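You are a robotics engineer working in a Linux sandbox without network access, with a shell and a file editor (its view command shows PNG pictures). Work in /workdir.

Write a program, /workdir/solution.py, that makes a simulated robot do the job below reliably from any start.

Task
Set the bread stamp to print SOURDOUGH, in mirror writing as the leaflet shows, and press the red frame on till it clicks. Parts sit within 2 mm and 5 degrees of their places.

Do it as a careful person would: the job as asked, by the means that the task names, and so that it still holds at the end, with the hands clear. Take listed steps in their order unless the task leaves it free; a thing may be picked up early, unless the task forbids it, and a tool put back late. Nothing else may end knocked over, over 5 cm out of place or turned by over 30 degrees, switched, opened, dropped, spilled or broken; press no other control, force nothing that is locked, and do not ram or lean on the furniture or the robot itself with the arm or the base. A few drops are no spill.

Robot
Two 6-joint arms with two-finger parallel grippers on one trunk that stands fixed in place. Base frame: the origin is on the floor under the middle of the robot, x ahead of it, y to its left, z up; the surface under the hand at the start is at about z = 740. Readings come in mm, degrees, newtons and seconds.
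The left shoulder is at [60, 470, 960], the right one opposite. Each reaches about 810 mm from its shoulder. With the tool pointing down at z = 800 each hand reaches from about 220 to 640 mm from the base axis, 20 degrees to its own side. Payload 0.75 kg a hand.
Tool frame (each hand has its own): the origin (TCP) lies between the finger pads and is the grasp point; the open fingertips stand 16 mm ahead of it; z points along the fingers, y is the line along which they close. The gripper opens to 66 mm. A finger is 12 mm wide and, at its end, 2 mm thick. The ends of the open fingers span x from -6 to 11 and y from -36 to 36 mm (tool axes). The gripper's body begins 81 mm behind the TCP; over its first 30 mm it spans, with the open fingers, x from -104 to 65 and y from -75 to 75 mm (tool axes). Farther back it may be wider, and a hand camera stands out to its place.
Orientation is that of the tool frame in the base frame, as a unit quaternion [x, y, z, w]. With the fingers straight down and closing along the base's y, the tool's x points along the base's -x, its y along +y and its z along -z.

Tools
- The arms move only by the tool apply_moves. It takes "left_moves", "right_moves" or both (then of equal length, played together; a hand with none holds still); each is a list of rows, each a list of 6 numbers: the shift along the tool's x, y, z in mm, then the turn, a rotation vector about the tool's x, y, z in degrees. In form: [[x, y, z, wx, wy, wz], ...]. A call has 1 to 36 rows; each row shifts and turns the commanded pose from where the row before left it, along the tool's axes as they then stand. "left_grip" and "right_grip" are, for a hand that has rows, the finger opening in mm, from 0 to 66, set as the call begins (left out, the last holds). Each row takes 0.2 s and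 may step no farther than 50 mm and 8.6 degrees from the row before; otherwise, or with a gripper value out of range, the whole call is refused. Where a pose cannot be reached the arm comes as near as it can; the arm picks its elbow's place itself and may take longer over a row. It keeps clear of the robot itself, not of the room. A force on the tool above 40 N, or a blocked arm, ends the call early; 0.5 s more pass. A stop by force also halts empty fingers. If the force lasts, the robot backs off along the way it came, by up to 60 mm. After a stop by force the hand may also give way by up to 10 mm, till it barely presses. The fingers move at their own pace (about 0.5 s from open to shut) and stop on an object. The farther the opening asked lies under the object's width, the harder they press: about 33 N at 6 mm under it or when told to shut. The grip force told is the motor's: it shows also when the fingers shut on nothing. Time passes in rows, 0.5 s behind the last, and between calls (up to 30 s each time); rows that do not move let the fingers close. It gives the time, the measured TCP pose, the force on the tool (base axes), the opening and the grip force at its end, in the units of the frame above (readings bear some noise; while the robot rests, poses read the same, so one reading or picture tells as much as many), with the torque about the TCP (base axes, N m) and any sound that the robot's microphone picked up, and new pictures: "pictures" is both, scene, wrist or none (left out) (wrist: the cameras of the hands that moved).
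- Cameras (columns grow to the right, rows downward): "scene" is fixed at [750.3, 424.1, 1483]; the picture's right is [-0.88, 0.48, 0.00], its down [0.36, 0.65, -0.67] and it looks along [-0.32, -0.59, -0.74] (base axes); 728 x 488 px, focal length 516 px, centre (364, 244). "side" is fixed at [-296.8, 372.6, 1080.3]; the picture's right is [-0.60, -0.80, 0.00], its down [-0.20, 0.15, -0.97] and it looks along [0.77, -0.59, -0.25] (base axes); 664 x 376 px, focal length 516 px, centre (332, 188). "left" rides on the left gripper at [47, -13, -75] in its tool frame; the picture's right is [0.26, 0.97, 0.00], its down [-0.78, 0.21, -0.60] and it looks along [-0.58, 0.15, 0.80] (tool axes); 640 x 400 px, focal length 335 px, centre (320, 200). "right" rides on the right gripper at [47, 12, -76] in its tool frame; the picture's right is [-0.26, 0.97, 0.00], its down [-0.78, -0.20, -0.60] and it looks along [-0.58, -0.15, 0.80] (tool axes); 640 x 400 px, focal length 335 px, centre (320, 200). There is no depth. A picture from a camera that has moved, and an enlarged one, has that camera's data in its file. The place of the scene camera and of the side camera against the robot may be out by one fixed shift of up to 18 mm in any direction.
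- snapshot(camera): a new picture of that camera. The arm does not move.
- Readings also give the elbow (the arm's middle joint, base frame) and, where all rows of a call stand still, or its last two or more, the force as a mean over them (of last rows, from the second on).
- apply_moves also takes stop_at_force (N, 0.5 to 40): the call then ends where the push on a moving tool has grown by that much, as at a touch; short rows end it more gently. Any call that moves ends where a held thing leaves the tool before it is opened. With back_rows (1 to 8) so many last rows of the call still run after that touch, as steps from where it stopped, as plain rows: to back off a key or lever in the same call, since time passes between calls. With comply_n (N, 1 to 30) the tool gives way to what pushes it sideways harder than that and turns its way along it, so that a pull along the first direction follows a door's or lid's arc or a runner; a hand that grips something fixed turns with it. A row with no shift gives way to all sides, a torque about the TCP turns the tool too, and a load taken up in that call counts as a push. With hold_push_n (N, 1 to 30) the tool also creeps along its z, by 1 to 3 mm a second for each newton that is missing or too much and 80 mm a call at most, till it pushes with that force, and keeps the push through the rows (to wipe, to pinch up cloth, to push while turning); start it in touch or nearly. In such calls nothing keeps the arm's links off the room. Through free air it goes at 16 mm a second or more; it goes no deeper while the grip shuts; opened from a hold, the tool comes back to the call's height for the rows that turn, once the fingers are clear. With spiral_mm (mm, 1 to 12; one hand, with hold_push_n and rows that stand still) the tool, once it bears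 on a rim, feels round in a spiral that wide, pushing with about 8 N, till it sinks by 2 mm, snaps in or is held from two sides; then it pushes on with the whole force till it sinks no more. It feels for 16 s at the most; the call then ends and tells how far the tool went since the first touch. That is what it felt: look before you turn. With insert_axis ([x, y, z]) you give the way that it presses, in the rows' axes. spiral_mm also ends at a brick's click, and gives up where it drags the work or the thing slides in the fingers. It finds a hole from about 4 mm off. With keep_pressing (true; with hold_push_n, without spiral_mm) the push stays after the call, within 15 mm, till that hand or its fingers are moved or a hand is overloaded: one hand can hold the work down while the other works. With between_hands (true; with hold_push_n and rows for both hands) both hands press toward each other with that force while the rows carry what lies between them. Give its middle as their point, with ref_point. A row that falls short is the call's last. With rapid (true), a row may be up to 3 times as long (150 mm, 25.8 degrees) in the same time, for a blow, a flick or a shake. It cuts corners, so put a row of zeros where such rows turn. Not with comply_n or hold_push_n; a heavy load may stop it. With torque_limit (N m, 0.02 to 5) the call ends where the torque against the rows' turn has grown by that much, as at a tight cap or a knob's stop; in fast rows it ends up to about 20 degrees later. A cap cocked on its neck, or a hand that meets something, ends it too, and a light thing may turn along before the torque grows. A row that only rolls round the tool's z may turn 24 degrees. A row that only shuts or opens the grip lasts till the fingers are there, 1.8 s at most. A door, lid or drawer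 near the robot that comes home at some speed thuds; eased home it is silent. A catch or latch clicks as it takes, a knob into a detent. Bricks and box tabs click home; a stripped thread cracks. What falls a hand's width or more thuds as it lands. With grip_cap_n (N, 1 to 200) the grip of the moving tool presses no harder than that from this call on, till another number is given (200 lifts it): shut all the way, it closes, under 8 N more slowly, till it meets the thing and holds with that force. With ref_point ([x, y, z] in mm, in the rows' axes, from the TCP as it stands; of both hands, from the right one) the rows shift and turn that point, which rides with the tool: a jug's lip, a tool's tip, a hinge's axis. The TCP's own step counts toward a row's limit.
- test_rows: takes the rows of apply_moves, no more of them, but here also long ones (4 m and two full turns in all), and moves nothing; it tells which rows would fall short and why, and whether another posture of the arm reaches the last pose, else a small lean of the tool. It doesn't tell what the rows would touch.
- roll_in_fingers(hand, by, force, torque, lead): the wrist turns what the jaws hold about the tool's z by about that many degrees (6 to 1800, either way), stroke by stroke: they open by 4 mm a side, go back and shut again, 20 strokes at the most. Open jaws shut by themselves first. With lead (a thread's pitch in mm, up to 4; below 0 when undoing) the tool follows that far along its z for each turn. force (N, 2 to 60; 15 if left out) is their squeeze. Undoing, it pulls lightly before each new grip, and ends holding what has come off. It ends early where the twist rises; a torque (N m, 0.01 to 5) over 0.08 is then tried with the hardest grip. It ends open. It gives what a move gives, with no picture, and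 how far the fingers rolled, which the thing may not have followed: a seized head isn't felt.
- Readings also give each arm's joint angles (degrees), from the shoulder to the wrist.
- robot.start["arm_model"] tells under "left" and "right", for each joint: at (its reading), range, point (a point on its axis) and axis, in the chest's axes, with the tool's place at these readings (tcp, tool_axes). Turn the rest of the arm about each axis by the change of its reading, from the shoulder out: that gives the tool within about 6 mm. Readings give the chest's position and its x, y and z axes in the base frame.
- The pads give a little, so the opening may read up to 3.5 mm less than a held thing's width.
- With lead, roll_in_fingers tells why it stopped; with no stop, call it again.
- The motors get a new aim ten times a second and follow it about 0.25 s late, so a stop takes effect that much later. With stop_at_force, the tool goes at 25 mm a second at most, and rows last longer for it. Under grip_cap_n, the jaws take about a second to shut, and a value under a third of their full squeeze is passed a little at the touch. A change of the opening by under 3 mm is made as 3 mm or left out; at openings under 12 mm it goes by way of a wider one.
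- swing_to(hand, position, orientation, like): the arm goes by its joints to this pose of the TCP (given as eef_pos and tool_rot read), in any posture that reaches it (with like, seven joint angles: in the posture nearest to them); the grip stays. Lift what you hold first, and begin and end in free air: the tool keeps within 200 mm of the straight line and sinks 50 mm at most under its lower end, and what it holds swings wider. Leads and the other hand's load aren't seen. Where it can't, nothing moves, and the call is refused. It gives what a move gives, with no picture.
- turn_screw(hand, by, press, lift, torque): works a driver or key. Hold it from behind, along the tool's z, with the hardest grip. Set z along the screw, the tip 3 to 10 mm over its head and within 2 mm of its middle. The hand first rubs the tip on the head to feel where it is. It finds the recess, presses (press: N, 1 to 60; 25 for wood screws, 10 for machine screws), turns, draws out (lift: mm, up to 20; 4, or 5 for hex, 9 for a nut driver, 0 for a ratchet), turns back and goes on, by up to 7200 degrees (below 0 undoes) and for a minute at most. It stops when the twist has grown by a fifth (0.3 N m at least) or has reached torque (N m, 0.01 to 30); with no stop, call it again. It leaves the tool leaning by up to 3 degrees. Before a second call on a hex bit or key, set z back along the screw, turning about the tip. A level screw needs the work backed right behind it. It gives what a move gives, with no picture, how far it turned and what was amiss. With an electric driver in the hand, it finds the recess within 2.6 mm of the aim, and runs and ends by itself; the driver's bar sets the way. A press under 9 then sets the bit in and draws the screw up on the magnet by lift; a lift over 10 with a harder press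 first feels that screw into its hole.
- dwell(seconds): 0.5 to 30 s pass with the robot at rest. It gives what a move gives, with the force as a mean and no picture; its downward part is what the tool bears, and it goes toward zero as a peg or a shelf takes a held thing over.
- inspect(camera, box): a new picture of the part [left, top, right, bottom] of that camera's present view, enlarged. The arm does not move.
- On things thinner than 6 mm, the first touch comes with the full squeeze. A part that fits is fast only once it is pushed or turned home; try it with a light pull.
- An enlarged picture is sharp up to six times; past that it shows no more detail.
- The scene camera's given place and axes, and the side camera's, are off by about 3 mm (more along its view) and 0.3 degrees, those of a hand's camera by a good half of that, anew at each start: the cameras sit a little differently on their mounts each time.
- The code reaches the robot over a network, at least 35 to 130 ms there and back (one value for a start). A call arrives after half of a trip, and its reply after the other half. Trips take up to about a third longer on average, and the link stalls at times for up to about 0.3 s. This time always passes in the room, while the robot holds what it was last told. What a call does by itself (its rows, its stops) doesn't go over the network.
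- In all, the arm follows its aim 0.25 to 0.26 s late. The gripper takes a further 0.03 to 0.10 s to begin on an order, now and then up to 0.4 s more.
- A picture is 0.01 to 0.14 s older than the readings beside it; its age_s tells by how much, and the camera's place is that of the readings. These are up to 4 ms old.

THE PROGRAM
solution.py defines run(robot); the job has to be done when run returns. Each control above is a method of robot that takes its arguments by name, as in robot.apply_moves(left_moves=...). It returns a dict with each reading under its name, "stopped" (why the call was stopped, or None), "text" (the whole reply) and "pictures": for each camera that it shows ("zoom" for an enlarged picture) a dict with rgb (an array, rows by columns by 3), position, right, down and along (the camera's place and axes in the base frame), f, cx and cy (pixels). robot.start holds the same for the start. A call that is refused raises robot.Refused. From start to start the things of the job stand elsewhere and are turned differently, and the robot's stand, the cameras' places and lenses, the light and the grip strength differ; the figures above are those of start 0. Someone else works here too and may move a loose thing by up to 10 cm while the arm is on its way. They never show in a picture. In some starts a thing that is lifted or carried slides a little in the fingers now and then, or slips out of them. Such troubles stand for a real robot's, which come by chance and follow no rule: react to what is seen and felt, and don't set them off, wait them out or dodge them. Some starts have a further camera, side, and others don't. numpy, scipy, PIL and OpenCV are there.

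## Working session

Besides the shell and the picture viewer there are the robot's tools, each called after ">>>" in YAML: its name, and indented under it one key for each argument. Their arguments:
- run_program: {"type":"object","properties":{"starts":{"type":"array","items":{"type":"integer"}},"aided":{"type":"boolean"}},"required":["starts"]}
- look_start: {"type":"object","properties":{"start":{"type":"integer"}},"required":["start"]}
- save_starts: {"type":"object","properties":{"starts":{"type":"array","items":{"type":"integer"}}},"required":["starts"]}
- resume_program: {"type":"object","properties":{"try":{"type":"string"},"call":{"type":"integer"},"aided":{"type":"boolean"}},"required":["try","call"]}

Start 0 reads:
t: 0.0
left_eef_pos: [350.0, 43.4, 1014.4]
left_tool_rot: [0.003, 1.0, 0.01, -0.007]
left_contact_force: [-0.1, 0.7, -0.5]
left_wrist_torque: [-0.05, 0.0, -0.02]
left_width: 66.0
left_gripper_force: 0.0
left_joint angles: [55.8, 35.9, 0.0, 45.3, 0.0, 100.2, 55.4]
left_elbow: [186.1, 285.0, 1167.9]
right_eef_pos: [341.1, -363.0, 1038.0]
right_tool_rot: [-0.001, 1.0, -0.002, -0.008]
right_contact_force: [1.1, -0.2, -0.5]
right_wrist_torque: [-0.03, -0.03, -0.01]
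right_width: 66.0
right_gripper_force: 0.0
right_joint angles: [20.7, -10.2, 0.0, 105.6, 0.2, 85.6, 20.5]
right_elbow: [65.2, -468.0, 1266.0]
chest position: [-0.0, -0.2, 960.1]
chest axes: [[1.0, 0.0, 0.0], [0.0, 1.0, 0.0], [0.0, 0.0, 1.0]]
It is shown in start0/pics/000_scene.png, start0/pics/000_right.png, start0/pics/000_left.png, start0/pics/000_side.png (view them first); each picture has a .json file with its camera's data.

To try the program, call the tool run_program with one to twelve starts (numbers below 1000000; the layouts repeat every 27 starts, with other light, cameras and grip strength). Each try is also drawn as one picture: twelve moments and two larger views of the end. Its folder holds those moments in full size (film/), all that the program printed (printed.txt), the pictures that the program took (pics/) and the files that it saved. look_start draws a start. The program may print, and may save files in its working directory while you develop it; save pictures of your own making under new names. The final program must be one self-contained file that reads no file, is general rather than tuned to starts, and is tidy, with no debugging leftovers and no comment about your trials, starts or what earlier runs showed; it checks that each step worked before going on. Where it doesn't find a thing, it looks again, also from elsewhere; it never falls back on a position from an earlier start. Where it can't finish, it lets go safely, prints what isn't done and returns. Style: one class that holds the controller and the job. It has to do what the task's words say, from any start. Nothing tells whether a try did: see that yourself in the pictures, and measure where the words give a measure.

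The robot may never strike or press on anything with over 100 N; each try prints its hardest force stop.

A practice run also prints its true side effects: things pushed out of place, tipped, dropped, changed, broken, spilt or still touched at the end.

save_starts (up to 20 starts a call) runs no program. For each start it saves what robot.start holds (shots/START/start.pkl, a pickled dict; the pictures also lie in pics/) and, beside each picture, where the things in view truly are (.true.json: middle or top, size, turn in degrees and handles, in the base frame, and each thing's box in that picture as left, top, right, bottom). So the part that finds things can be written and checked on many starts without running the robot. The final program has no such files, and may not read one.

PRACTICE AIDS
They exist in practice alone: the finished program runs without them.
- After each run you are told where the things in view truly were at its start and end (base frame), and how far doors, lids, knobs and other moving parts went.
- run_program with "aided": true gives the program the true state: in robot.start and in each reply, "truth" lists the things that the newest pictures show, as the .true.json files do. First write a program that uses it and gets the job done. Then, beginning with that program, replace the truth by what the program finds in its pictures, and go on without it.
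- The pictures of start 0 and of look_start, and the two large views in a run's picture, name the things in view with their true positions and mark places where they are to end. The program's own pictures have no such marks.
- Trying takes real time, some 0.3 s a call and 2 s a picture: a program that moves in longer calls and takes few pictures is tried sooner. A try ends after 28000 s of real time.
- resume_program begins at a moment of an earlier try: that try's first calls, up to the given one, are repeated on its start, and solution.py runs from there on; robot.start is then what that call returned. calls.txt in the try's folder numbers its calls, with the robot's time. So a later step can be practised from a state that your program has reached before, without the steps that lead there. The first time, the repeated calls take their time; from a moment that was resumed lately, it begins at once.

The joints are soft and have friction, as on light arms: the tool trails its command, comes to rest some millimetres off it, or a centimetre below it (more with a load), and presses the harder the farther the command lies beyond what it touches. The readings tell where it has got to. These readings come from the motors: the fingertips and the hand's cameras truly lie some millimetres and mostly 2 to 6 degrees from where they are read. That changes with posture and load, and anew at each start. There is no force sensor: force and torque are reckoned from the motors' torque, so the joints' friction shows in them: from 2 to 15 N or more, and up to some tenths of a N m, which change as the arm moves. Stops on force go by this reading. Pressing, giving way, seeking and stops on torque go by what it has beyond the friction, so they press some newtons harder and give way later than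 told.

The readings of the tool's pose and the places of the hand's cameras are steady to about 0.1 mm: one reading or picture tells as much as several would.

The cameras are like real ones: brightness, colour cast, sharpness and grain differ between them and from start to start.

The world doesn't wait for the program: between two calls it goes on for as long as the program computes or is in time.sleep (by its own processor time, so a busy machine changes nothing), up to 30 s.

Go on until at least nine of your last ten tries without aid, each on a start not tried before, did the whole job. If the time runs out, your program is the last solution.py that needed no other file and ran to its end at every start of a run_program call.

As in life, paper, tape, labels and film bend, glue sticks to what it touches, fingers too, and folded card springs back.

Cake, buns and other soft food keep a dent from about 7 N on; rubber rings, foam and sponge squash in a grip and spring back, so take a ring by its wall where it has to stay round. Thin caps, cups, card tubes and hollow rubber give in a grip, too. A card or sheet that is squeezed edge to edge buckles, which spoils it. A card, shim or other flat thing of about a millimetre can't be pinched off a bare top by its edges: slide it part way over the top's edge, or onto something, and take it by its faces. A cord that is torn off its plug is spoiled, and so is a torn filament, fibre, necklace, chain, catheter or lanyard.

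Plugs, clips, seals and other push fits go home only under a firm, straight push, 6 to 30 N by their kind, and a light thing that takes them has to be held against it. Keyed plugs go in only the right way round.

```bash
cd /workdir; ls -laR . | head -50; cat start0/pics/*.json; nproc; python3 -V
```

```text
.:
total 16
drwxr-xr-x  4 agent agent 4096 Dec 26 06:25 .
drwxr-xr-x 22 root  root  4096 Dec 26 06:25 ..
drwxr-xr-x  2 agent agent 4096 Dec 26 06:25 pics
drwxr-xr-x  3 agent agent 4096 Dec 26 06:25 start0

./pics:
total 8
drwxr-xr-x 2 agent agent 4096 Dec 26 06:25 .
drwxr-xr-x 4 agent agent 4096 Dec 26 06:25 ..

./start0:
total 12
drwxr-xr-x 3 agent agent 4096 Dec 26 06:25 .
drwxr-xr-x 4 agent agent 4096 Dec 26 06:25 ..
drwxr-xr-x 2 agent agent 4096 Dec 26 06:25 pics

./start0/pics:
total 1616
drwxr-xr-x 2 agent agent   4096 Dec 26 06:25 .
drwxr-xr-x 3 agent agent   4096 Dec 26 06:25 ..
-rw-r--r-- 1 agent agent    195 Jan  1  1970 000_left.json
-rw-r--r-- 1 agent agent 367648 Jan  1  1970 000_left.png
-rw-r--r-- 1 agent agent    198 Jan  1  1970 000_right.json
-rw-r--r-- 1 agent agent 319401 Jan  1  1970 000_right.png
-rw-r--r-- 1 agent agent    195 Jan  1  1970 000_scene.json
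-rw-r--r-- 1 agent agent 531848 Jan  1  1970 000_scene.png
-rw-r--r-- 1 agent agent    197 Jan  1  1970 000_side.json
-rw-r--r-- 1 agent agent 406204 Jan  1  1970 000_side.png
{"position": [302.5, 29.3, 1091.3], "right": [-0.2492, 0.9682, 0.0235], "down": [0.7844, 0.1875, 0.5911], "along": [0.5679, 0.1658, -0.8062], "f": 334.9, "cx": 320.0, "cy": 200.0, "age_s": 0.016}{"position": [295.4, -350.5, 1115.4], "right": [0.2553, 0.9668, -0.0062], "down": [0.785, -0.2035, 0.5852], "along": [0.5644, -0.1543, -0.8109], "f": 334.9, "cx": 320.0, "cy": 200.0, "age_s": 0.046}{"position": [750.3, 424.1, 1483.0], "right": [-0.8756, 0.483, 0.0], "down": [0.3575, 0.6481, -0.6724], "along": [-0.3248, -0.5887, -0.7402], "f": 515.9, "cx": 364.0, "cy": 244.0, "age_s": 0.091}{"position": [-296.8, 372.6, 1080.3], "right": [-0.605, -0.7962, 0.0], "down": [-0.2009, 0.1526, -0.9677], "along": [0.7705, -0.5854, -0.2523], "f": 516.5, "cx": 332.0, "cy": 188.0, "age_s": 0.072}2
Python 3.13.15
```

View /workdir/start0/pics/000_scene.png

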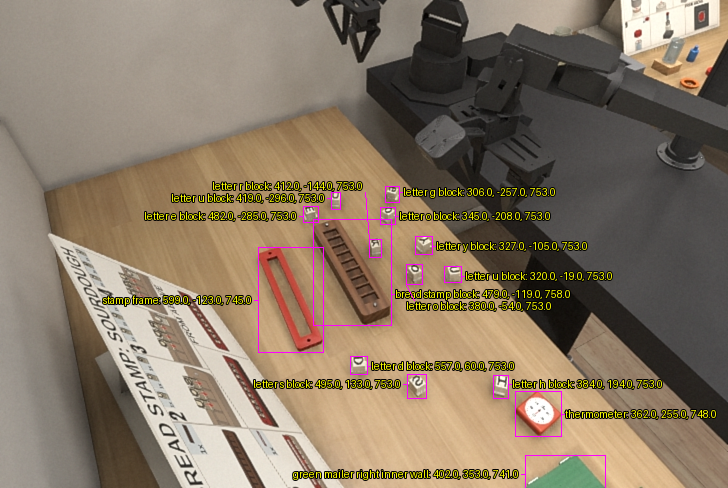

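View /workdir/start0/pics/000_right.png

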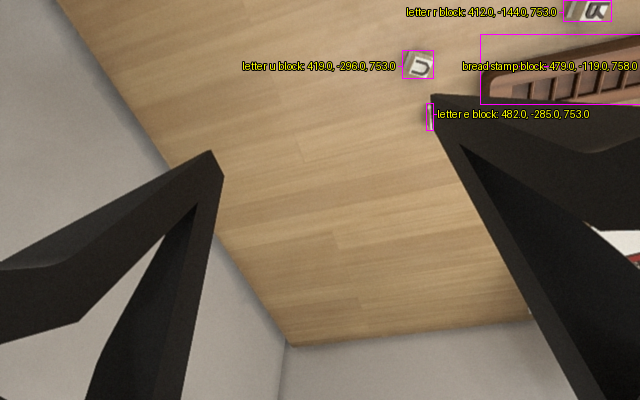

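View /workdir/start0/pics/000_left.png

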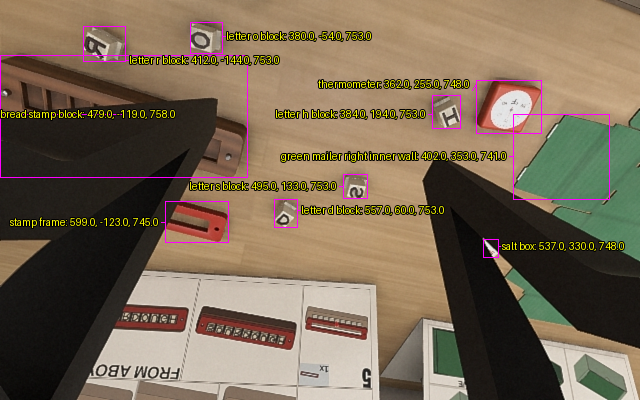

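View /workdir/start0/pics/000_side.png

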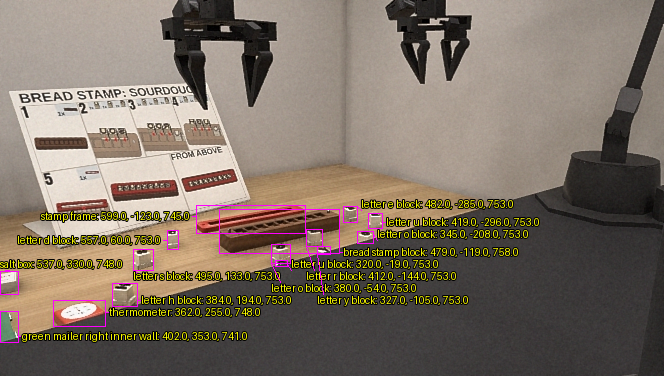

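>>> save_starts:
  starts: [0,1,2,3,4,5,6,7,8,9,10,11,12,13,14,15,16,17,18,19]

```text
shots/0: start.pkl, pics/000_scene.true.json, pics/000_right.true.json, pics/000_left.true.json, pics/000_side.true.json
shots/1: start.pkl, pics/000_scene.true.json, pics/000_right.true.json, pics/000_left.true.json, pics/000_side.true.json
shots/2: start.pkl, pics/000_scene.true.json, pics/000_right.true.json, pics/000_left.true.json, pics/000_side.true.json
shots/3: start.pkl, pics/000_scene.true.json, pics/000_right.true.json, pics/000_left.true.json, pics/000_side.true.json
shots/4: start.pkl, pics/000_scene.true.json, pics/000_right.true.json, pics/000_left.true.json, pics/000_side.true.json
shots/5: start.pkl, pics/000_scene.true.json, pics/000_right.true.json, pics/000_left.true.json, pics/000_side.true.json
shots/6: start.pkl, pics/000_scene.true.json, pics/000_right.true.json, pics/000_left.true.json, pics/000_side.true.json
shots/7: start.pkl, pics/000_scene.true.json, pics/000_right.true.json, pics/000_left.true.json, pics/000_side.true.json
shots/8: start.pkl, pics/000_scene.true.json, pics/000_right.true.json, pics/000_left.true.json, pics/000_side.true.json
shots/9: start.pkl, pics/000_scene.true.json, pics/000_right.true.json, pics/000_left.true.json, pics/000_side.true.json
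shots/10: start.pkl, pics/000_scene.true.json, pics/000_right.true.json, pics/000_left.true.json, pics/000_side.true.json
shots/11: start.pkl, pics/000_scene.true.json, pics/000_right.true.json, pics/000_left.true.json, pics/000_side.true.json
shots/12: start.pkl, pics/000_scene.true.json, pics/000_right.true.json, pics/000_left.true.json, pics/000_side.true.json
shots/13: start.pkl, pics/000_scene.true.json, pics/000_right.true.json, pics/000_left.true.json, pics/000_side.true.json
shots/14: start.pkl, pics/000_scene.true.json, pics/000_right.true.json, pics/000_left.true.json, pics/000_side.true.json
shots/15: start.pkl, pics/000_scene.true.json, pics/000_right.true.json, pics/000_left.true.json, pics/000_side.true.json
shots/16: start.pkl, pics/000_scene.true.json, pics/000_right.true.json, pics/000_left.true.json, pics/000_side.true.json
shots/17: start.pkl, pics/000_scene.true.json, pics/000_right.true.json, pics/000_left.true.json, pics/000_side.true.json
shots/18: start.pkl, pics/000_scene.true.json, pics/000_right.true.json, pics/000_left.true.json, pics/000_side.true.json
shots/19: start.pkl, pics/000_scene.true.json, pics/000_right.true.json, pics/000_left.true.json, pics/000_side.true.json
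```

>>> look_start:
  start: 1

```text
t: 0.0
left_eef_pos: [350.9, 39.6, 1014.6]
left_tool_rot: [0.002, 1.0, 0.011, -0.007]
left_contact_force: [-0.5, 1.7, -0.7]
left_wrist_torque: [-0.01, 0.0, -0.01]
left_width: 65.9
left_gripper_force: 0.1
left_joint angles: [55.9, 37.3, 0.0, 42.8, 0.0, 101.4, 55.7]
left_elbow: [188.2, 280.0, 1162.9]
right_eef_pos: [414.9, -322.0, 1047.0]
right_tool_rot: [-0.001, 1.0, -0.004, -0.008]
right_contact_force: [0.1, -0.3, 0.1]
right_wrist_torque: [0.03, 0.02, 0.03]
right_width: 65.9
right_gripper_force: 0.1
right_joint angles: [22.6, 5.5, 0.0, 85.7, 0.0, 89.8, 22.5]
right_elbow: [141.1, -435.9, 1253.2]
chest position: [-0.0, 0.3, 960.0]
chest axes: [[1.0, 0.0, 0.0], [0.0, 1.0, 0.0], [0.0, 0.0, 1.0]]
pictures: runs/002_start1/pics/000_scene.png, runs/002_start1/pics/000_right.png, runs/002_start1/pics/000_left.png, runs/002_start1/pics/000_side.png
```

```bash
cd /workdir; cat shots/0/pics/000_scene.true.json | python3 -m json.tool --compact | head -c 6000; echo; python3 -c "
import pickle
d=pickle.load(open('shots/0/start.pkl','rb'))
for k,v in d.items():
    if k=='pictures':
        for c,p in v.items(): print(c,{a:(b if a!='rgb' else b.shape) for a,b in p.items()})
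    else: print(k,repr(v)[:3000])
"; pip list 2>/dev/null; free -g
```

```text
{"time_s":0.0,"things":[{"name":"bread stamp block","centre":[479.0,-119.0,758.0],"size":[230.0,54.0,36.0],"yaw":-93.0,"tilt":0,"foot_top_z":[740.0,776.0],"box":[313,219,391,325]},{"name":"letter s block","centre":[495.0,133.0,753.0],"size":[17.0,26.0,27.0],"yaw":-174.0,"tilt":0,"foot_top_z":[740.0,767.0],"box":[407,374,426,398]},{"name":"letter o block","centre":[345.0,-208.0,753.0],"size":[17.0,26.0,27.0],"yaw":108.0,"tilt":0,"foot_top_z":[740.0,767.0],"box":[380,207,395,224]},{"name":"letter u block","centre":[320.0,-19.0,753.0],"size":[17.0,26.0,27.0],"yaw":71.0,"tilt":0,"foot_top_z":[740.0,767.0],"box":[444,266,461,282]},{"name":"letter r block","centre":[412.0,-144.0,753.0],"size":[17.0,26.0,27.0],"yaw":164.0,"tilt":0,"foot_top_z":[740.0,767.0],"box":[369,239,381,257]},{"name":"letter d block","centre":[557.0,60.0,753.0],"size":[17.0,26.0,27.0],"yaw":-113.0,"tilt":0,"foot_top_z":[740.0,767.0],"box":[350,356,367,374]},{"name":"letter o block","centre":[380.0,-54.0,753.0],"size":[17.0,26.0,27.0],"yaw":1.0,"tilt":0,"foot_top_z":[740.0,767.0],"box":[406,264,422,284]},{"name":"letter u block","centre":[419.0,-296.0,753.0],"size":[17.0,26.0,27.0],"yaw":148.0,"tilt":0,"foot_top_z":[740.0,767.0],"box":[331,192,340,209]},{"name":"letter g block","centre":[306.0,-257.0,753.0],"size":[17.0,26.0,27.0],"yaw":-142.0,"tilt":0,"foot_top_z":[740.0,767.0],"box":[385,186,399,202]},{"name":"letter h block","centre":[384.0,194.0,753.0],"size":[17.0,26.0,27.0],"yaw":-45.0,"tilt":0,"foot_top_z":[740.0,767.0],"box":[493,375,508,398]},{"name":"stamp frame","centre":[599.0,-123.0,745.0],"size":[227.0,44.0,10.0],"yaw":-94.0,"tilt":0,"foot_top_z":[740.0,750.0],"box":[258,247,323,352]},{"name":"letter y block","centre":[327.0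,-105.0,753.0],"size":[17.0,26.0,27.0],"yaw":-85.0,"tilt":0,"foot_top_z":[740.0,767.0],"box":[415,236,432,254]},{"name":"letter e block","centre":[482.0,-285.0,753.0],"size":[17.0,26.0,27.0],"yaw":-98.0,"tilt":0,"foot_top_z":[740.0,767.0],"box":[303,206,318,222]},{"name":"thermometer","centre":[362.0,255.0,748.0],"size":[48.0,48.0,17.0],"yaw":-82.0,"tilt":0,"foot_top_z":[740.0,757.0],"box":[515,391,561,436]},{"name":"green mailer right inner wall","centre":[402.0,353.0,741.0],"handles":[[402.0,333.0,741.0]],"moves":"turns","axis":[-1.0,0.0,0.0],"pivot":[402.0,382.0,741.0],"now":0.0,"shut_open":[90.0,0.0],"box":[525,455,605,488]},{"name":"salt box","centre":[537.0,330.0,748.0],"size":[55.0,38.0,17.0],"yaw":-98.0,"tilt":0,"foot_top_z":[740.0,757.0]}]}

stopped None
text 't: 0.0\nleft_eef_pos: [350.0, 43.4, 1014.4]\nleft_tool_rot: [0.003, 1.0, 0.01, -0.007]\nleft_contact_force: [-0.1, 0.7, -0.5]\nleft_wrist_torque: [-0.05, 0.0, -0.02]\nleft_width: 66.0\nleft_gripper_force: 0.0\nleft_joint angles: [55.8, 35.9, 0.0, 45.3, 0.0, 100.2, 55.4]\nleft_elbow: [186.1, 285.0, 1167.9]\nright_eef_pos: [341.1, -363.0, 1038.0]\nright_tool_rot: [-0.001, 1.0, -0.002, -0.008]\nright_contact_force: [1.1, -0.2, -0.5]\nright_wrist_torque: [-0.03, -0.03, -0.01]\nright_width: 66.0\nright_gripper_force: 0.0\nright_joint angles: [20.7, -10.2, 0.0, 105.6, 0.2, 85.6, 20.5]\nright_elbow: [65.2, -468.0, 1266.0]\nchest position: [-0.0, -0.2, 960.1]\nchest axes: [[1.0, 0.0, 0.0], [0.0, 1.0, 0.0], [0.0, 0.0, 1.0]]'
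t 0.0
left_eef_pos [350.0, 43.4, 1014.4]
left_tool_rot [0.003, 1.0, 0.01, -0.007]
left_contact_force [-0.1, 0.7, -0.5]
left_wrist_torque [-0.05, 0.0, -0.02]
left_width 66.0
left_gripper_force 0.0
left_joint angles [55.8, 35.9, 0.0, 45.3, 0.0, 100.2, 55.4]
left_elbow [186.1, 285.0, 1167.9]
right_eef_pos [341.1, -363.0, 1038.0]
right_tool_rot [-0.001, 1.0, -0.002, -0.008]
right_contact_force [1.1, -0.2, -0.5]
right_wrist_torque [-0.03, -0.03, -0.01]
right_width 66.0
right_gripper_force 0.0
right_joint angles [20.7, -10.2, 0.0, 105.6, 0.2, 85.6, 20.5]
right_elbow [65.2, -468.0, 1266.0]
chest position [-0.0, -0.2, 960.1]
chest axes [[1.0, 0.0, 0.0], [0.0, 1.0, 0.0], [0.0, 0.0, 1.0]]
scene {'position': array([ 750.3,  424.1, 1483. ]), 'right': array([-0.8756,  0.483 ,  0.    ]), 'down': array([ 0.3575,  0.6481, -0.6724]), 'along': array([-0.3248, -0.5887, -0.7402]), 'f': 515.9, 'cx': 364.0, 'cy': 244.0, 'age_s': 0.091, 'rgb': (488, 728, 3)}
right {'position': array([ 295.4, -350.5, 1115.4]), 'right': array([ 0.2553,  0.9668, -0.0062]), 'down': array([ 0.785 , -0.2035,  0.5852]), 'along': array([ 0.5644, -0.1543, -0.8109]), 'f': 334.9, 'cx': 320.0, 'cy': 200.0, 'age_s': 0.046, 'rgb': (400, 640, 3)}
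left {'position': array([ 302.5,   29.3, 1091.3]), 'right': array([-0.2492,  0.9682,  0.0235]), 'down': array([0.7844, 0.1875, 0.5911]), 'along': array([ 0.5679,  0.1658, -0.8062]), 'f': 334.9, 'cx': 320.0, 'cy': 200.0, 'age_s': 0.016, 'rgb': (400, 640, 3)}
side {'position': array([-296.8,  372.6, 1080.3]), 'right': array([-0.605 , -0.7962,  0.    ]), 'down': array([-0.2009,  0.1526, -0.9677]), 'along': array([ 0.7705, -0.5854, -0.2523]), 'f': 516.5, 'cx': 332.0, 'cy': 188.0, 'age_s': 0.072, 'rgb': (376, 664, 3)}
arm_model {'left': {'at': [55.77, 35.88, 0.0, 45.33, 0.03, 100.19, 55.43], 'range': [[-175.0, 175.0], [-104.0, 70.0], [0.0, 0.0], [2.0, 178.0], [-175.0, 175.0], [-105.0, 126.0], [-175.0, 175.0]], 'point': [[60.0, 470.0, -48.0], [60.0, 470.0, 0.0], [60.0, 470.0, 0.0], [186.1, 284.7, 208.2], [297.2, 121.3, 238.7], [352.8, 39.6, 254.0], [351.4, 41.7, 149.3]], 'axis': [[0.0, 0.0, -1.0], [0.8268, 0.5625, 0.0], [0.0, 0.0, 0.0], [0.8268, 0.5625, 0.0], [-0.5559, 0.8171, -0.1528], [0.8268, 0.5625, -0.0005], [0.0142, -0.02, 0.9997]], 'slides': [False, False, False, False, False, False, False], 'tcp': [350.1, 43.6, 54.3], 'tool_axes': [[-0.9999, 0.005, 0.0136], [0.0053, 0.9998, 0.0199], [-0.0134, 0.02, -0.9997]]}, 'right': {'at': [20.73, -10.2, 0.0, 105.6, 0.17, 85.6, 20.53], 'range': [[-175.0, 175.0], [-104.0, 70.0], [0.0, 0.0], [2.0, 178.0], [-175.0, 175.0], [-105.0, 126.0], [-175.0, 175.0]], 'point': [[60.0, -470.0, -48.1], [60.0, -470.0, 0.0], [60.0, -470.0, 0.0], [65.1, -468.1, 305.8], [251.3, -397.6, 287.0], [344.4, -362.3, 277.6], [342.6, -362.7, 172.9]], 'axis': [[0.0, 0.0, 1.0], [-0.354, 0.9352, 0.0], [0.0, 0.0, 0.0], [-0.354, 0.9352, 0.0], [0.9311, 0.3525, -0.094], [-0.3538, 0.9353, 0.0029], [-0.0172, -0.0034, -0.9998]], 'slides': [False, False, False, False, False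, False, False], 'tcp': [341.1, -363.0, 77.9], 'tool_axes': [[-0.9999, -0.0025, 0.0165], [-0.0026, 1.0, -0.0034], [-0.0164, -0.0034, -0.9999]]}}
               total        used        free      shared  buff/cache   available
Mem:               3           0           3           0           0           3
Swap:              0           0           0
```

View /workdir/runs/002_start1/pics/000_scene.png

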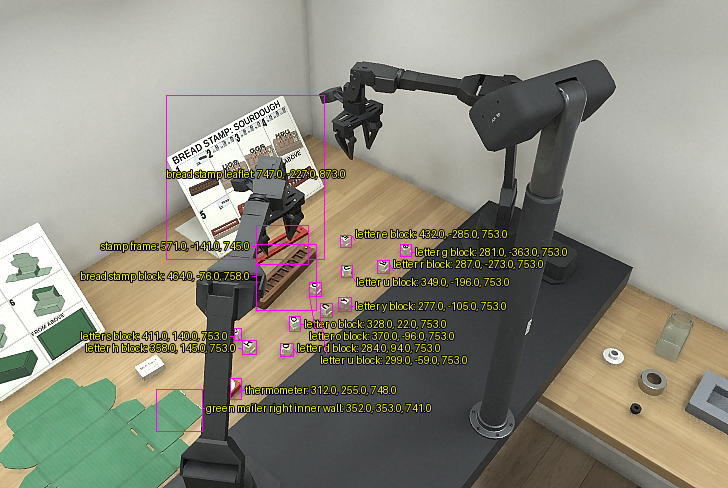

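>>> save_starts:
  starts: [20,21,22,23,24,25,26]

```text
shots/20: start.pkl, pics/000_scene.true.json, pics/000_right.true.json, pics/000_left.true.json, pics/000_side.true.json
shots/21: start.pkl, pics/000_scene.true.json, pics/000_right.true.json, pics/000_left.true.json, pics/000_side.true.json
shots/22: start.pkl, pics/000_scene.true.json, pics/000_right.true.json, pics/000_left.true.json, pics/000_side.true.json
shots/23: start.pkl, pics/000_scene.true.json, pics/000_right.true.json, pics/000_left.true.json, pics/000_side.true.json
shots/24: start.pkl, pics/000_scene.true.json, pics/000_right.true.json, pics/000_left.true.json, pics/000_side.true.json
shots/25: start.pkl, pics/000_scene.true.json, pics/000_right.true.json, pics/000_left.true.json, pics/000_side.true.json
shots/26: start.pkl, pics/000_scene.true.json, pics/000_right.true.json, pics/000_left.true.json, pics/000_side.true.json
```

```bash
cd /workdir; mkdir -p dev; cat > dev/lay.py <<'E'
import json,pickle,glob,numpy as np
def things(s):
    out=[]
    for f in glob.glob(f'/workdir/shots/{s}/pics/*.true.json'):
        for t in json.load(open(f))['things']:
            if not any(t['name']==o['name'] and t.get('centre')==o.get('centre') for o in out): out.append(t)
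    return out
if __name__=='__main__':
  for s in range(27):
    d=pickle.load(open(f'shots/{s}/start.pkl','rb'))
    T=things(s)
    print(s,list(d['pictures']),d['pictures']['scene']['position'],d['pictures']['scene']['f'],d['pictures']['scene']['rgb'].shape,d['pictures']['left']['f'],d['pictures']['left']['rgb'].shape,d['left_eef_pos'],d['right_eef_pos'],d['chest position'])
    print('   ',' '.join(f"{t['name'][7]}({t['centre'][0]:.0f},{t['centre'][1]:.0f},{t['yaw']:.0f})" for t in T if t['name'].startswith('letter')))
    print('   ','; '.join(f"{t['name']} {t.get('centre')} {t.get('size')} {t.get('yaw')}" for t in T if not t['name'].startswith('letter')))
E
python3 dev/lay.py
```

```text
0 ['scene', 'right', 'left', 'side'] [ 750.3  424.1 1483. ] 515.9 (488, 728, 3) 334.9 (400, 640, 3) [350.0, 43.4, 1014.4] [341.1, -363.0, 1038.0] [-0.0, -0.2, 960.1]
    s(495,133,-174) o(345,-208,108) u(320,-19,71) r(412,-144,164) d(557,60,-113) o(380,-54,1) u(419,-296,148) g(306,-257,-142) h(384,194,-45) y(327,-105,-85) e(482,-285,-98)
    bread stamp block [479.0, -119.0, 758.0] [230.0, 54.0, 36.0] -93.0; stamp frame [599.0, -123.0, 745.0] [227.0, 44.0, 10.0] -94.0; thermometer [362.0, 255.0, 748.0] [48.0, 48.0, 17.0] -82.0; green mailer right inner wall [402.0, 353.0, 741.0] None None; salt box [537.0, 330.0, 748.0] [55.0, 38.0, 17.0] -98.0
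1 ['scene', 'right', 'left', 'side'] [-498.4  758.4 1993.7] 670.4 (488, 728, 3) 334.9 (400, 640, 3) [350.9, 39.6, 1014.6] [414.9, -322.0, 1047.0] [-0.0, 0.3, 960.0]
    s(411,140,134) o(328,22,71) u(349,-196,144) r(287,-273,95) d(284,94,-55) o(370,-96,100) u(299,-59,91) g(281,-363,159) h(358,145,-82) e(432,-285,-98) y(277,-105,-85)
    bread stamp block [464.0, -76.0, 758.0] [230.0, 54.0, 36.0] -82.0; stamp frame [571.0, -141.0, 745.0] [227.0, 44.0, 10.0] -95.0; thermometer [312.0, 255.0, 748.0] [48.0, 48.0, 17.0] -82.0; bread stamp leaflet [747.0, -227.0, 873.0] [420.0, 193.0, 265.0] -90.0; green mailer right inner wall [352.0, 353.0, 741.0] None None
2 ['scene', 'right', 'left', 'side'] [-188.8  404.5 1796.5] 670.4 (488, 728, 3) 334.9 (400, 640, 3) [343.7, 83.5, 1027.0] [360.4, -210.8, 978.7] [0.1, 0.2, 960.1]
    s(415,160,-102) o(363,-234,-176) u(386,-288,-135) r(430,110,128) d(330,-170,157) o(346,-34,133) u(330,-305,105) g(375,-93,12) h(320,61,-129) y(327,-105,-85) e(482,-285,-98)
    bread stamp block [443.0, -134.0, 758.0] [230.0, 54.0, 36.0] -90.0; stamp frame [532.0, -40.0, 745.0] [227.0, 44.0, 10.0] 86.0; thermometer [362.0, 255.0, 748.0] [48.0, 48.0, 17.0] -82.0; green mailer right inner wall [402.0, 353.0, 741.0] None None; green mailer right wall top [402.0, 385.0, 741.0] None None
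3 ['scene', 'right', 'left', 'side'] [ 518.5  610.9 1757.5] 670.4 (488, 728, 3) 334.9 (400, 640, 3) [281.9, 63.5, 1041.7] [430.9, -275.5, 986.8] [-0.1, 0.2, 959.9]
    s(361,-274,-150) o(407,60,-149) u(321,-174,-25) r(370,-87,-77) d(553,-443,-24) o(532,16,37) u(458,81,-136) g(375,-323,-141) h(428,-151,-65) e(532,-335,-98) y(377,-155,-85)
    bread stamp block [508.0, -173.0, 758.0] [230.0, 54.0, 36.0] -79.0; stamp frame [619.0, -63.0, 745.0] [227.0, 44.0, 10.0] -96.0; thermometer [412.0, 205.0, 748.0] [48.0, 48.0, 17.0] -82.0; green mailer right inner wall [452.0, 303.0, 741.0] None None; green mailer right front ear [370.0, 376.0, 741.0] None None
4 ['scene', 'right', 'left', 'side'] [ 801.6  185.5 1525. ] 515.6 (488, 728, 3) 334.9 (400, 640, 3) [352.1, 2.3, 953.3] [361.3, -352.2, 998.9] [0.0, 0.0, 960.0]
    s(450,40,-38) o(366,16,-2) u(383,-452,-94) r(291,-160,90) d(396,-291,-144) o(517,-12,31) u(358,-112,-11) g(304,-265,-109) h(388,-153,-92) e(482,-385,-98) y(327,-205,-85)
    bread stamp block [503.0, -235.0, 758.0] [230.0, 54.0, 36.0] -78.0; stamp frame [602.0, -130.0, 745.0] [227.0, 44.0, 10.0] -91.0; thermometer [362.0, 155.0, 748.0] [48.0, 48.0, 17.0] -82.0; green mailer right inner wall [402.0, 253.0, 741.0] None None; green mailer right wall top [402.0, 285.0, 741.0] None None
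5 ['scene', 'right', 'left', 'side'] [   3.9  955.8 2015.9] 670.4 (488, 728, 3) 334.9 (400, 640, 3) [282.3, 62.8, 1052.4] [392.7, -291.1, 991.5] [0.1, 0.1, 960.0]
    s(646,80,76) o(432,-69,29) u(461,-347,-36) r(423,200,-156) d(425,-15,-166) o(573,53,129) u(301,57,-152) g(434,-182,127) h(509,-96,14) e(482,-285,-98) y(327,-105,-85)
    bread stamp block [318.0, -350.0, 758.0] [230.0, 54.0, 36.0] -90.0; stamp frame [592.0, -120.0, 745.0] [227.0, 44.0, 10.0] 86.0; thermometer [362.0, 255.0, 748.0] [48.0, 48.0, 17.0] -82.0; green mailer right inner wall [402.0, 353.0, 741.0] None None
6 ['scene', 'right', 'left', 'side'] [ 721.4  396.9 1470.7] 603.1 (488, 728, 3) 334.9 (400, 640, 3) [342.2, 87.1, 978.0] [386.4, -290.8, 1013.6] [-0.0, 0.1, 959.9]
    s(395,174,-93) o(397,-63,172) u(325,-398,-113) r(365,-168,-177) d(339,-57,-40) o(625,84,-179) u(413,61,-51) g(342,-235,38) h(302,175,58) e(482,-285,-98) y(327,-105,-85)
    bread stamp block [474.0, -91.0, 758.0] [230.0, 54.0, 36.0] -89.0; stamp frame [586.0, -164.0, 745.0] [227.0, 44.0, 10.0] 106.0; thermometer [362.0, 255.0, 748.0] [48.0, 48.0, 17.0] -82.0; green mailer right inner wall [402.0, 353.0, 741.0] None None; green mailer right wall top [402.0, 385.0, 741.0] None None
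7 ['scene', 'right', 'left', 'side'] [ 541.6  628.1 1326.9] 649.7 (488, 728, 3) 334.9 (400, 640, 3) [334.0, 115.7, 1009.2] [362.1, -255.4, 1012.9] [-0.0, 0.1, 960.0]
    s(585,9,92) o(376,44,-79) u(530,-291,-103) r(380,-81,97) d(301,-240,124) o(369,144,-139) u(442,5,-100) g(357,-254,35) h(392,3,0) e(482,-285,-98) y(327,-105,-85)
    bread stamp block [507.0, -188.0, 758.0] [230.0, 54.0, 36.0] 166.0; stamp frame [518.0, 23.0, 745.0] [227.0, 44.0, 10.0] 82.0; thermometer [362.0, 255.0, 748.0] [48.0, 48.0, 17.0] -82.0; green mailer right inner wall [402.0, 353.0, 741.0] None None; green mailer right wall top [402.0, 385.0, 741.0] None None
8 ['scene', 'right', 'left', 'side'] [-147.2  422.  1350.8] 670.4 (488, 728, 3) 334.9 (400, 640, 3) [330.3, 127.1, 1008.8] [322.4, -144.8, 1023.4] [-0.0, 0.0, 959.9]
    s(292,10,77) o(583,17,-104) u(549,-396,-156) r(584,85,-34) d(406,-319,-133) o(306,64,-70) u(369,-147,63) g(415,-155,-143) h(353,-67,-101) y(327,-105,-85) e(482,-285,-98)
    bread stamp block [428.0, 83.0, 758.0] [230.0, 54.0, 36.0] 70.0; stamp frame [550.0, -191.0, 745.0] [227.0, 44.0, 10.0] 86.0; thermometer [362.0, 255.0, 748.0] [48.0, 48.0, 17.0] -82.0; green mailer right inner wall [401.0, 354.0, 741.0] None None; green mailer right wall top [401.0, 385.0, 741.0] None None
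9 ['scene', 'right', 'left', 'side'] [ 352.   453.2 1528.9] 550.4 (488, 728, 3) 334.9 (400, 640, 3) [280.6, 69.9, 1075.9] [460.8, -334.4, 1011.2] [-0.1, 0.0, 960.1]
    s(399,-41,122) o(366,14,-123) u(325,-333,54) r(385,-185,76) d(378,-93,-115) o(497,166,85) u(572,100,-36) g(374,-415,134) h(294,-272,-151) e(482,-285,-98) y(327,-105,-85)
    bread stamp block [467.0, -93.0, 758.0] [230.0, 54.0, 36.0] -85.0; stamp frame [593.0, -233.0, 745.0] [227.0, 44.0, 10.0] -90.0; thermometer [362.0, 255.0, 748.0] [48.0, 48.0, 17.0] -82.0; bread stamp leaflet [802.0, -202.0, 873.0] [420.0, 193.0, 265.0] -95.0
10 ['scene', 'right', 'left', 'side'] [ 803.2  251.  1566.7] 491.0 (488, 728, 3) 334.9 (400, 640, 3) [351.9, -6.5, 953.8] [381.9, -309.8, 1020.4] [0.2, 0.2, 960.0]
    s(381,-94,-176) o(405,-155,117) u(465,-389,-89) r(437,-329,-14) d(383,-222,77) o(351,-7,-131) u(480,81,-77) g(298,-293,-122) h(334,-55,-35) y(327,-155,-85) e(482,-335,-98)
    bread stamp block [496.0, -100.0, 758.0] [230.0, 54.0, 36.0] -100.0; stamp frame [594.0, -148.0, 745.0] [227.0, 44.0, 10.0] -90.0; thermometer [362.0, 205.0, 748.0] [48.0, 48.0, 17.0] -82.0; green mailer right inner wall [402.0, 303.0, 741.0] None None; salt box [537.0, 280.0, 748.0] [55.0, 38.0, 17.0] -98.0
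11 ['scene', 'right', 'left', 'side'] [ 820.7  326.4 1487.7] 648.2 (488, 728, 3) 334.9 (400, 640, 3) [351.6, 15.5, 954.2] [336.2, -331.9, 1011.5] [0.0, -0.0, 959.9]
    s(446,74,-16) o(475,-62,34) u(369,-52,-140) r(405,70,154) d(332,-333,25) o(645,-93,35) u(608,-45,13) g(290,-342,-180) h(284,-117,-16) y(327,-205,-85) e(482,-385,-98)
    bread stamp block [442.0, -238.0, 758.0] [230.0, 54.0, 36.0] -103.0; stamp frame [568.0, -247.0, 745.0] [227.0, 44.0, 10.0] 97.0; thermometer [362.0, 155.0, 748.0] [48.0, 48.0, 17.0] -82.0; green mailer right inner wall [402.0, 253.0, 741.0] None None; green mailer right wall top [402.0, 285.0, 741.0] None None
12 ['scene', 'right', 'left', 'side'] [ 806.8  164.3 1547.9] 565.9 (488, 728, 3) 334.9 (400, 640, 3) [343.7, 79.6, 1021.2] [353.4, -222.8, 1057.2] [0.2, -0.1, 960.1]
    s(451,145,44) o(291,99,-76) u(378,-84,-121) r(406,74,134) d(395,151,22) o(366,-38,128) u(341,-196,9) g(460,-415,44) h(384,-166,-15) y(327,-105,-85) e(482,-285,-98)
    bread stamp block [466.0, -85.0, 758.0] [230.0, 54.0, 36.0] -84.0; stamp frame [602.0, -159.0, 745.0] [227.0, 44.0, 10.0] -84.0; thermometer [362.0, 255.0, 748.0] [48.0, 48.0, 17.0] -82.0; green mailer right inner wall [401.0, 354.0, 741.0] None None; salt box [537.0, 330.0, 748.0] [55.0, 38.0, 17.0] -98.0
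13 ['scene', 'right', 'left', 'side'] [ 165.1  967.6 1571. ] 670.4 (488, 728, 3) 334.9 (400, 640, 3) [347.3, 63.0, 1017.0] [299.1, -189.4, 1085.5] [-0.1, 0.0, 959.9]
    s(289,61,-66) o(584,-327,-119) u(314,-293,-130) r(550,-102,82) d(540,-179,-57) o(538,53,-52) u(376,52,-146) g(319,-48,71) h(350,187,-26) y(327,-105,-85) e(482,-285,-98)
    bread stamp block [464.0, -111.0, 758.0] [230.0, 54.0, 36.0] -90.0; stamp frame [442.0, 192.0, 745.0] [227.0, 44.0, 10.0] 91.0; thermometer [362.0, 255.0, 748.0] [48.0, 48.0, 17.0] -82.0; green mailer right inner wall [402.0, 353.0, 741.0] None None; salt box [537.0, 330.0, 748.0] [55.0, 38.0, 17.0] -98.0
14 ['scene', 'right', 'left', 'side'] [ 738.9  277.3 1434.9] 609.7 (488, 728, 3) 334.9 (400, 640, 3) [348.7, 52.3, 1019.9] [344.0, -310.5, 1020.6] [0.2, 0.1, 960.0]
    s(308,-155,-153) o(346,-254,-32) u(398,-437,34) r(441,62,2) d(489,-534,-156) o(510,39,-79) u(287,-342,113) g(374,-160,-23) h(333,-69,-62) y(327,-205,-85) e(482,-385,-98)
    bread stamp block [467.0, -214.0, 758.0] [230.0, 54.0, 36.0] -83.0; stamp frame [559.0, -116.0, 745.0] [227.0, 44.0, 10.0] -93.0; thermometer [362.0, 155.0, 748.0] [48.0, 48.0, 17.0] -82.0; green mailer right inner wall [402.0, 253.0, 741.0] None None; green mailer right wall top [402.0, 285.0, 741.0] None None
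15 ['scene', 'right', 'left', 'side'] [ 740.7  273.3 1531.4] 524.3 (488, 728, 3) 334.9 (400, 640, 3) [348.2, 52.3, 954.8] [350.6, -331.9, 1049.7] [0.2, -0.1, 960.0]
    s(481,27,129) o(600,-291,152) u(409,-301,175) r(355,-190,94) d(277,-195,-74) o(335,106,66) u(402,-217,159) g(357,-225,-88) h(386,-53,96) y(327,-155,-85) e(482,-335,-98)
    bread stamp block [481.0, -130.0, 758.0] [230.0, 54.0, 36.0] -85.0; stamp frame [578.0, -76.0, 745.0] [227.0, 44.0, 10.0] -82.0; thermometer [362.0, 205.0, 748.0] [48.0, 48.0, 17.0] -82.0; green mailer right inner wall [402.0, 303.0, 741.0] None None; green mailer right wall top [402.0, 335.0, 741.0] None None
16 ['scene', 'right', 'left', 'side'] [ 271.1  460.2 1506.4] 641.7 (488, 728, 3) 334.9 (400, 640, 3) [345.0, 72.8, 1002.0] [357.9, -215.0, 996.3] [0.1, 0.0, 960.0]
    s(568,25,-173) o(397,99,-19) u(505,-340,-42) r(315,33,20) d(430,-354,62) o(444,41,103) u(357,-30,-64) g(343,-168,-111) h(521,188,-129) y(327,-105,-85) e(482,-285,-98)
    bread stamp block [464.0, -131.0, 758.0] [230.0, 54.0, 36.0] -91.0; stamp frame [602.0, -164.0, 745.0] [227.0, 44.0, 10.0] 83.0; thermometer [362.0, 255.0, 748.0] [48.0, 48.0, 17.0] -82.0; green mailer right inner wall [402.0, 353.0, 741.0] None None; salt box [537.0, 330.0, 748.0] [55.0, 38.0, 17.0] -98.0
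17 ['scene', 'right', 'left', 'side'] [ 737.   427.9 1435.7] 532.9 (488, 728, 3) 334.9 (400, 640, 3) [339.4, 96.7, 1014.1] [430.3, -294.5, 1006.9] [-0.1, -0.0, 960.0]
    s(363,-60,-144) o(360,-13,-13) u(300,-46,-19) r(413,115,-154) d(434,-320,143) o(331,65,-114) u(321,170,92) g(403,-381,70) h(376,-141,-162) e(482,-285,-98) y(327,-105,-85)
    bread stamp block [462.0, -66.0, 758.0] [230.0, 54.0, 36.0] -97.0; stamp frame [575.0, -128.0, 745.0] [227.0, 44.0, 10.0] 82.0; thermometer [362.0, 255.0, 748.0] [48.0, 48.0, 17.0] -82.0; green mailer right inner wall [402.0, 353.0, 741.0] None None; green mailer right wall top [402.0, 385.0, 741.0] None None
18 ['scene', 'right', 'left', 'side'] [ 710.6  488.6 1460.4] 540.5 (488, 728, 3) 334.9 (400, 640, 3) [331.5, 121.8, 991.0] [336.8, -247.2, 1037.0] [-0.1, -0.1, 960.1]
    s(282,-170,22) o(500,55,125) u(437,-335,41) r(405,110,124) d(393,-238,133) o(400,-167,174) u(533,157,-39) g(388,22,-33) h(437,39,-100) y(327,-105,-85) e(482,-285,-98)
    bread stamp block [478.0, -120.0, 758.0] [230.0, 54.0, 36.0] -91.0; stamp frame [557.0, -216.0, 745.0] [227.0, 44.0, 10.0] 91.0; thermometer [362.0, 255.0, 748.0] [48.0, 48.0, 17.0] -82.0; green mailer right inner wall [401.0, 354.0, 741.0] None None; green mailer right wall top [401.0, 385.0, 741.0] None None
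19 ['scene', 'right', 'left', 'side'] [-124.2  356.1 1813.8] 670.4 (488, 728, 3) 334.9 (400, 640, 3) [344.2, 79.9, 1004.8] [355.2, -307.3, 1026.4] [0.0, 0.1, 959.9]
    s(290,6,-4) o(318,-44,-10) u(391,-496,105) r(433,23,-37) d(335,-428,-133) o(353,68,-31) u(533,27,-4) g(321,-203,91) h(423,-29,-56) e(432,-335,-98) y(277,-155,-85)
    bread stamp block [415.0, -188.0, 758.0] [230.0, 54.0, 36.0] -91.0; stamp frame [530.0, -168.0, 745.0] [227.0, 44.0, 10.0] 85.0; thermometer [312.0, 205.0, 748.0] [48.0, 48.0, 17.0] -82.0; green mailer right inner wall [352.0, 303.0, 741.0] None None; salt box [487.0, 280.0, 748.0] [55.0, 38.0, 17.0] -98.0
20 ['scene', 'right', 'left', 'side'] [ 582.8  575.  1334.1] 670.4 (488, 728, 3) 334.9 (400, 640, 3) [351.8, 0.3, 952.8] [430.1, -320.6, 1057.3] [-0.1, 0.2, 959.9]
    s(382,-84,-155) o(407,-393,-68) u(397,-323,37) r(325,48,117) d(338,-60,-62) o(448,104,21) u(385,-184,-96) g(303,-244,-36) h(584,-72,144) y(327,-155,-85) e(482,-335,-98)
    bread stamp block [467.0, -144.0, 758.0] [230.0, 54.0, 36.0] -93.0; stamp frame [592.0, -259.0, 745.0] [227.0, 44.0, 10.0] 94.0; thermometer [362.0, 205.0, 748.0] [48.0, 48.0, 17.0] -82.0; green mailer right inner wall [402.0, 303.0, 741.0] None None; salt box [537.0, 280.0, 748.0] [55.0, 38.0, 17.0] -98.0
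21 ['scene', 'right', 'left', 'side'] [ 693.8  530.3 1320.8] 638.5 (488, 728, 3) 334.9 (400, 640, 3) [285.9, 44.7, 1085.4] [389.5, -308.6, 1072.8] [0.1, -0.0, 960.0]
    s(408,1,69) o(415,-352,-14) u(297,-40,72) r(415,-109,-138) d(579,-210,128) o(472,116,-113) u(378,56,102) g(302,-263,138) h(410,-199,103) e(482,-285,-98) y(327,-105,-85)
    bread stamp block [498.0, -68.0, 758.0] [230.0, 54.0, 36.0] -88.0; stamp frame [602.0, -43.0, 745.0] [227.0, 44.0, 10.0] -104.0; thermometer [362.0, 255.0, 748.0] [48.0, 48.0, 17.0] -82.0
22 ['scene', 'right', 'left', 'side'] [  -8.3 -394.3 1612.9] 587.0 (488, 728, 3) 334.9 (400, 640, 3) [352.2, 7.9, 954.5] [356.0, -384.8, 1004.4] [-0.0, 0.2, 960.1]
    s(573,75,-161) o(400,-359,36) u(377,-286,180) r(380,-193,69) d(608,0,25) o(420,169,-84) u(330,-159,178) g(308,-250,25) h(356,-59,-35) y(327,-105,-85) e(482,-285,-98)
    bread stamp block [495.0, -120.0, 758.0] [230.0, 54.0, 36.0] -70.0; stamp frame [607.0, -268.0, 745.0] [227.0, 44.0, 10.0] 88.0; thermometer [362.0, 255.0, 748.0] [48.0, 48.0, 17.0] -82.0; green mailer right inner wall [402.0, 353.0, 741.0] None None; salt box [537.0, 330.0, 748.0] [55.0, 38.0, 17.0] -98.0
23 ['scene', 'right', 'left', 'side'] [ 866.5  350.  1403.5] 537.8 (488, 728, 3) 334.9 (400, 640, 3) [351.2, 29.8, 954.9] [346.8, -324.1, 1050.1] [0.1, 0.1, 960.0]
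    s(628,-54,106) o(484,-334,63) u(429,-388,-31) r(592,66,156) d(363,-299,165) o(454,-9,-137) u(387,-208,-17) g(371,-75,67) h(520,64,153) y(377,-155,-85) e(532,-335,-98)
    bread stamp block [503.0, -160.0, 758.0] [230.0, 54.0, 36.0] 74.0; stamp frame [609.0, -262.0, 745.0] [227.0, 44.0, 10.0] -92.0; thermometer [412.0, 205.0, 748.0] [48.0, 48.0, 17.0] -82.0; green mailer right inner wall [452.0, 303.0, 741.0] None None; green mailer right wall top [452.0, 335.0, 741.0] None None
24 ['scene', 'right', 'left', 'side'] [ 100.7  619.7 1335.1] 670.4 (488, 728, 3) 334.9 (400, 640, 3) [282.6, 62.0, 1064.2] [381.5, -167.7, 987.5] [0.0, 0.1, 960.1]
    s(323,-27,-55) o(325,21,122) u(524,-290,-153) r(398,109,-51) d(262,-271,113) o(268,136,88) u(342,-96,-179) g(473,-201,168) h(310,98,117) y(277,-155,-85) e(432,-335,-98)
    bread stamp block [417.0, -170.0, 758.0] [230.0, 54.0, 36.0] -89.0; stamp frame [509.0, -18.0, 745.0] [227.0, 44.0, 10.0] 91.0; thermometer [312.0, 205.0, 748.0] [48.0, 48.0, 17.0] -82.0; bread stamp leaflet [752.0, -173.0, 873.0] [420.0, 193.0, 265.0] -89.0; green mailer right inner wall [352.0, 303.0, 741.0] None None
25 ['scene', 'right', 'left', 'side'] [ 675.4  486.4 1416.5] 645.3 (488, 728, 3) 334.9 (400, 640, 3) [349.4, 44.0, 994.4] [354.0, -222.1, 1036.6] [0.1, -0.0, 959.9]
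    s(274,-216,-142) o(278,89,144) u(267,-330,87) r(309,-262,-78) d(558,-290,24) o(325,-123,136) u(404,72,99) g(314,-14,-88) h(278,27,23) y(277,-155,-85) e(432,-335,-98)
    bread stamp block [411.0, -114.0, 758.0] [230.0, 54.0, 36.0] -96.0; stamp frame [533.0, -4.0, 745.0] [227.0, 44.0, 10.0] -85.0; thermometer [312.0, 205.0, 748.0] [48.0, 48.0, 17.0] -82.0; green mailer right inner wall [351.0, 303.0, 741.0] None None; green mailer right wall top [351.0, 335.0, 741.0] None None
26 ['scene', 'right', 'left', 'side'] [ 663.   430.  1436.7] 670.4 (488, 728, 3) 334.9 (400, 640, 3) [350.1, 43.3, 993.9] [328.8, -258.7, 1036.3] [0.1, 0.0, 960.1]
    s(366,-36,-142) o(451,89,25) u(363,-163,158) r(601,-74,59) d(290,-6,53) o(346,41,-92) u(286,49,-54) g(351,-227,1) h(479,34,18) y(277,-155,-85) e(432,-335,-98)
    bread stamp block [436.0, -165.0, 758.0] [230.0, 54.0, 36.0] -85.0; stamp frame [522.0, -157.0, 745.0] [227.0, 44.0, 10.0] -88.0; thermometer [312.0, 205.0, 748.0] [48.0, 48.0, 17.0] -82.0; green mailer right inner wall [352.0, 303.0, 741.0] None None; salt box [487.0, 280.0, 748.0] [55.0, 38.0, 17.0] -98.0
```

```bash
cd /workdir; cat > solution.py <<'E'
import numpy as np, pickle
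from PIL import Image
from scipy.spatial.transform import Rotation as R

def run(robot):
    print([a for a in dir(robot) if not a.startswith('_')])
    st=robot.start
    print(st.keys())
    def save(p,n):
        Image.fromarray(p['rgb']).save(n+'.png'); print(n,{k:v for k,v in p.items() if k!='rgb'},p['rgb'].shape)
    for i,b in enumerate([[10,80,130,170],[100,80,230,170],[20,150,130,235],[110,145,250,220],[10,80,250,240],[190,190,350,260]]):
        r=robot.inspect(camera='side',box=b); save(r['pictures']['zoom'],f'side{i}')
    for i,b in enumerate([[250,205,420,355],[290,180,470,290]]):
        r=robot.inspect(camera='scene',box=b); save(r['pictures']['zoom'],f'scene{i}')
    for i,b in enumerate([[60,0,250,80],[100,270,390,400],[160,160,380,250]]):
        r=robot.inspect(camera='left',box=b); save(r['pictures']['zoom'],f'left{i}')
    print(r.keys()); print(r['text'])
E
```

```text
(no output)
```

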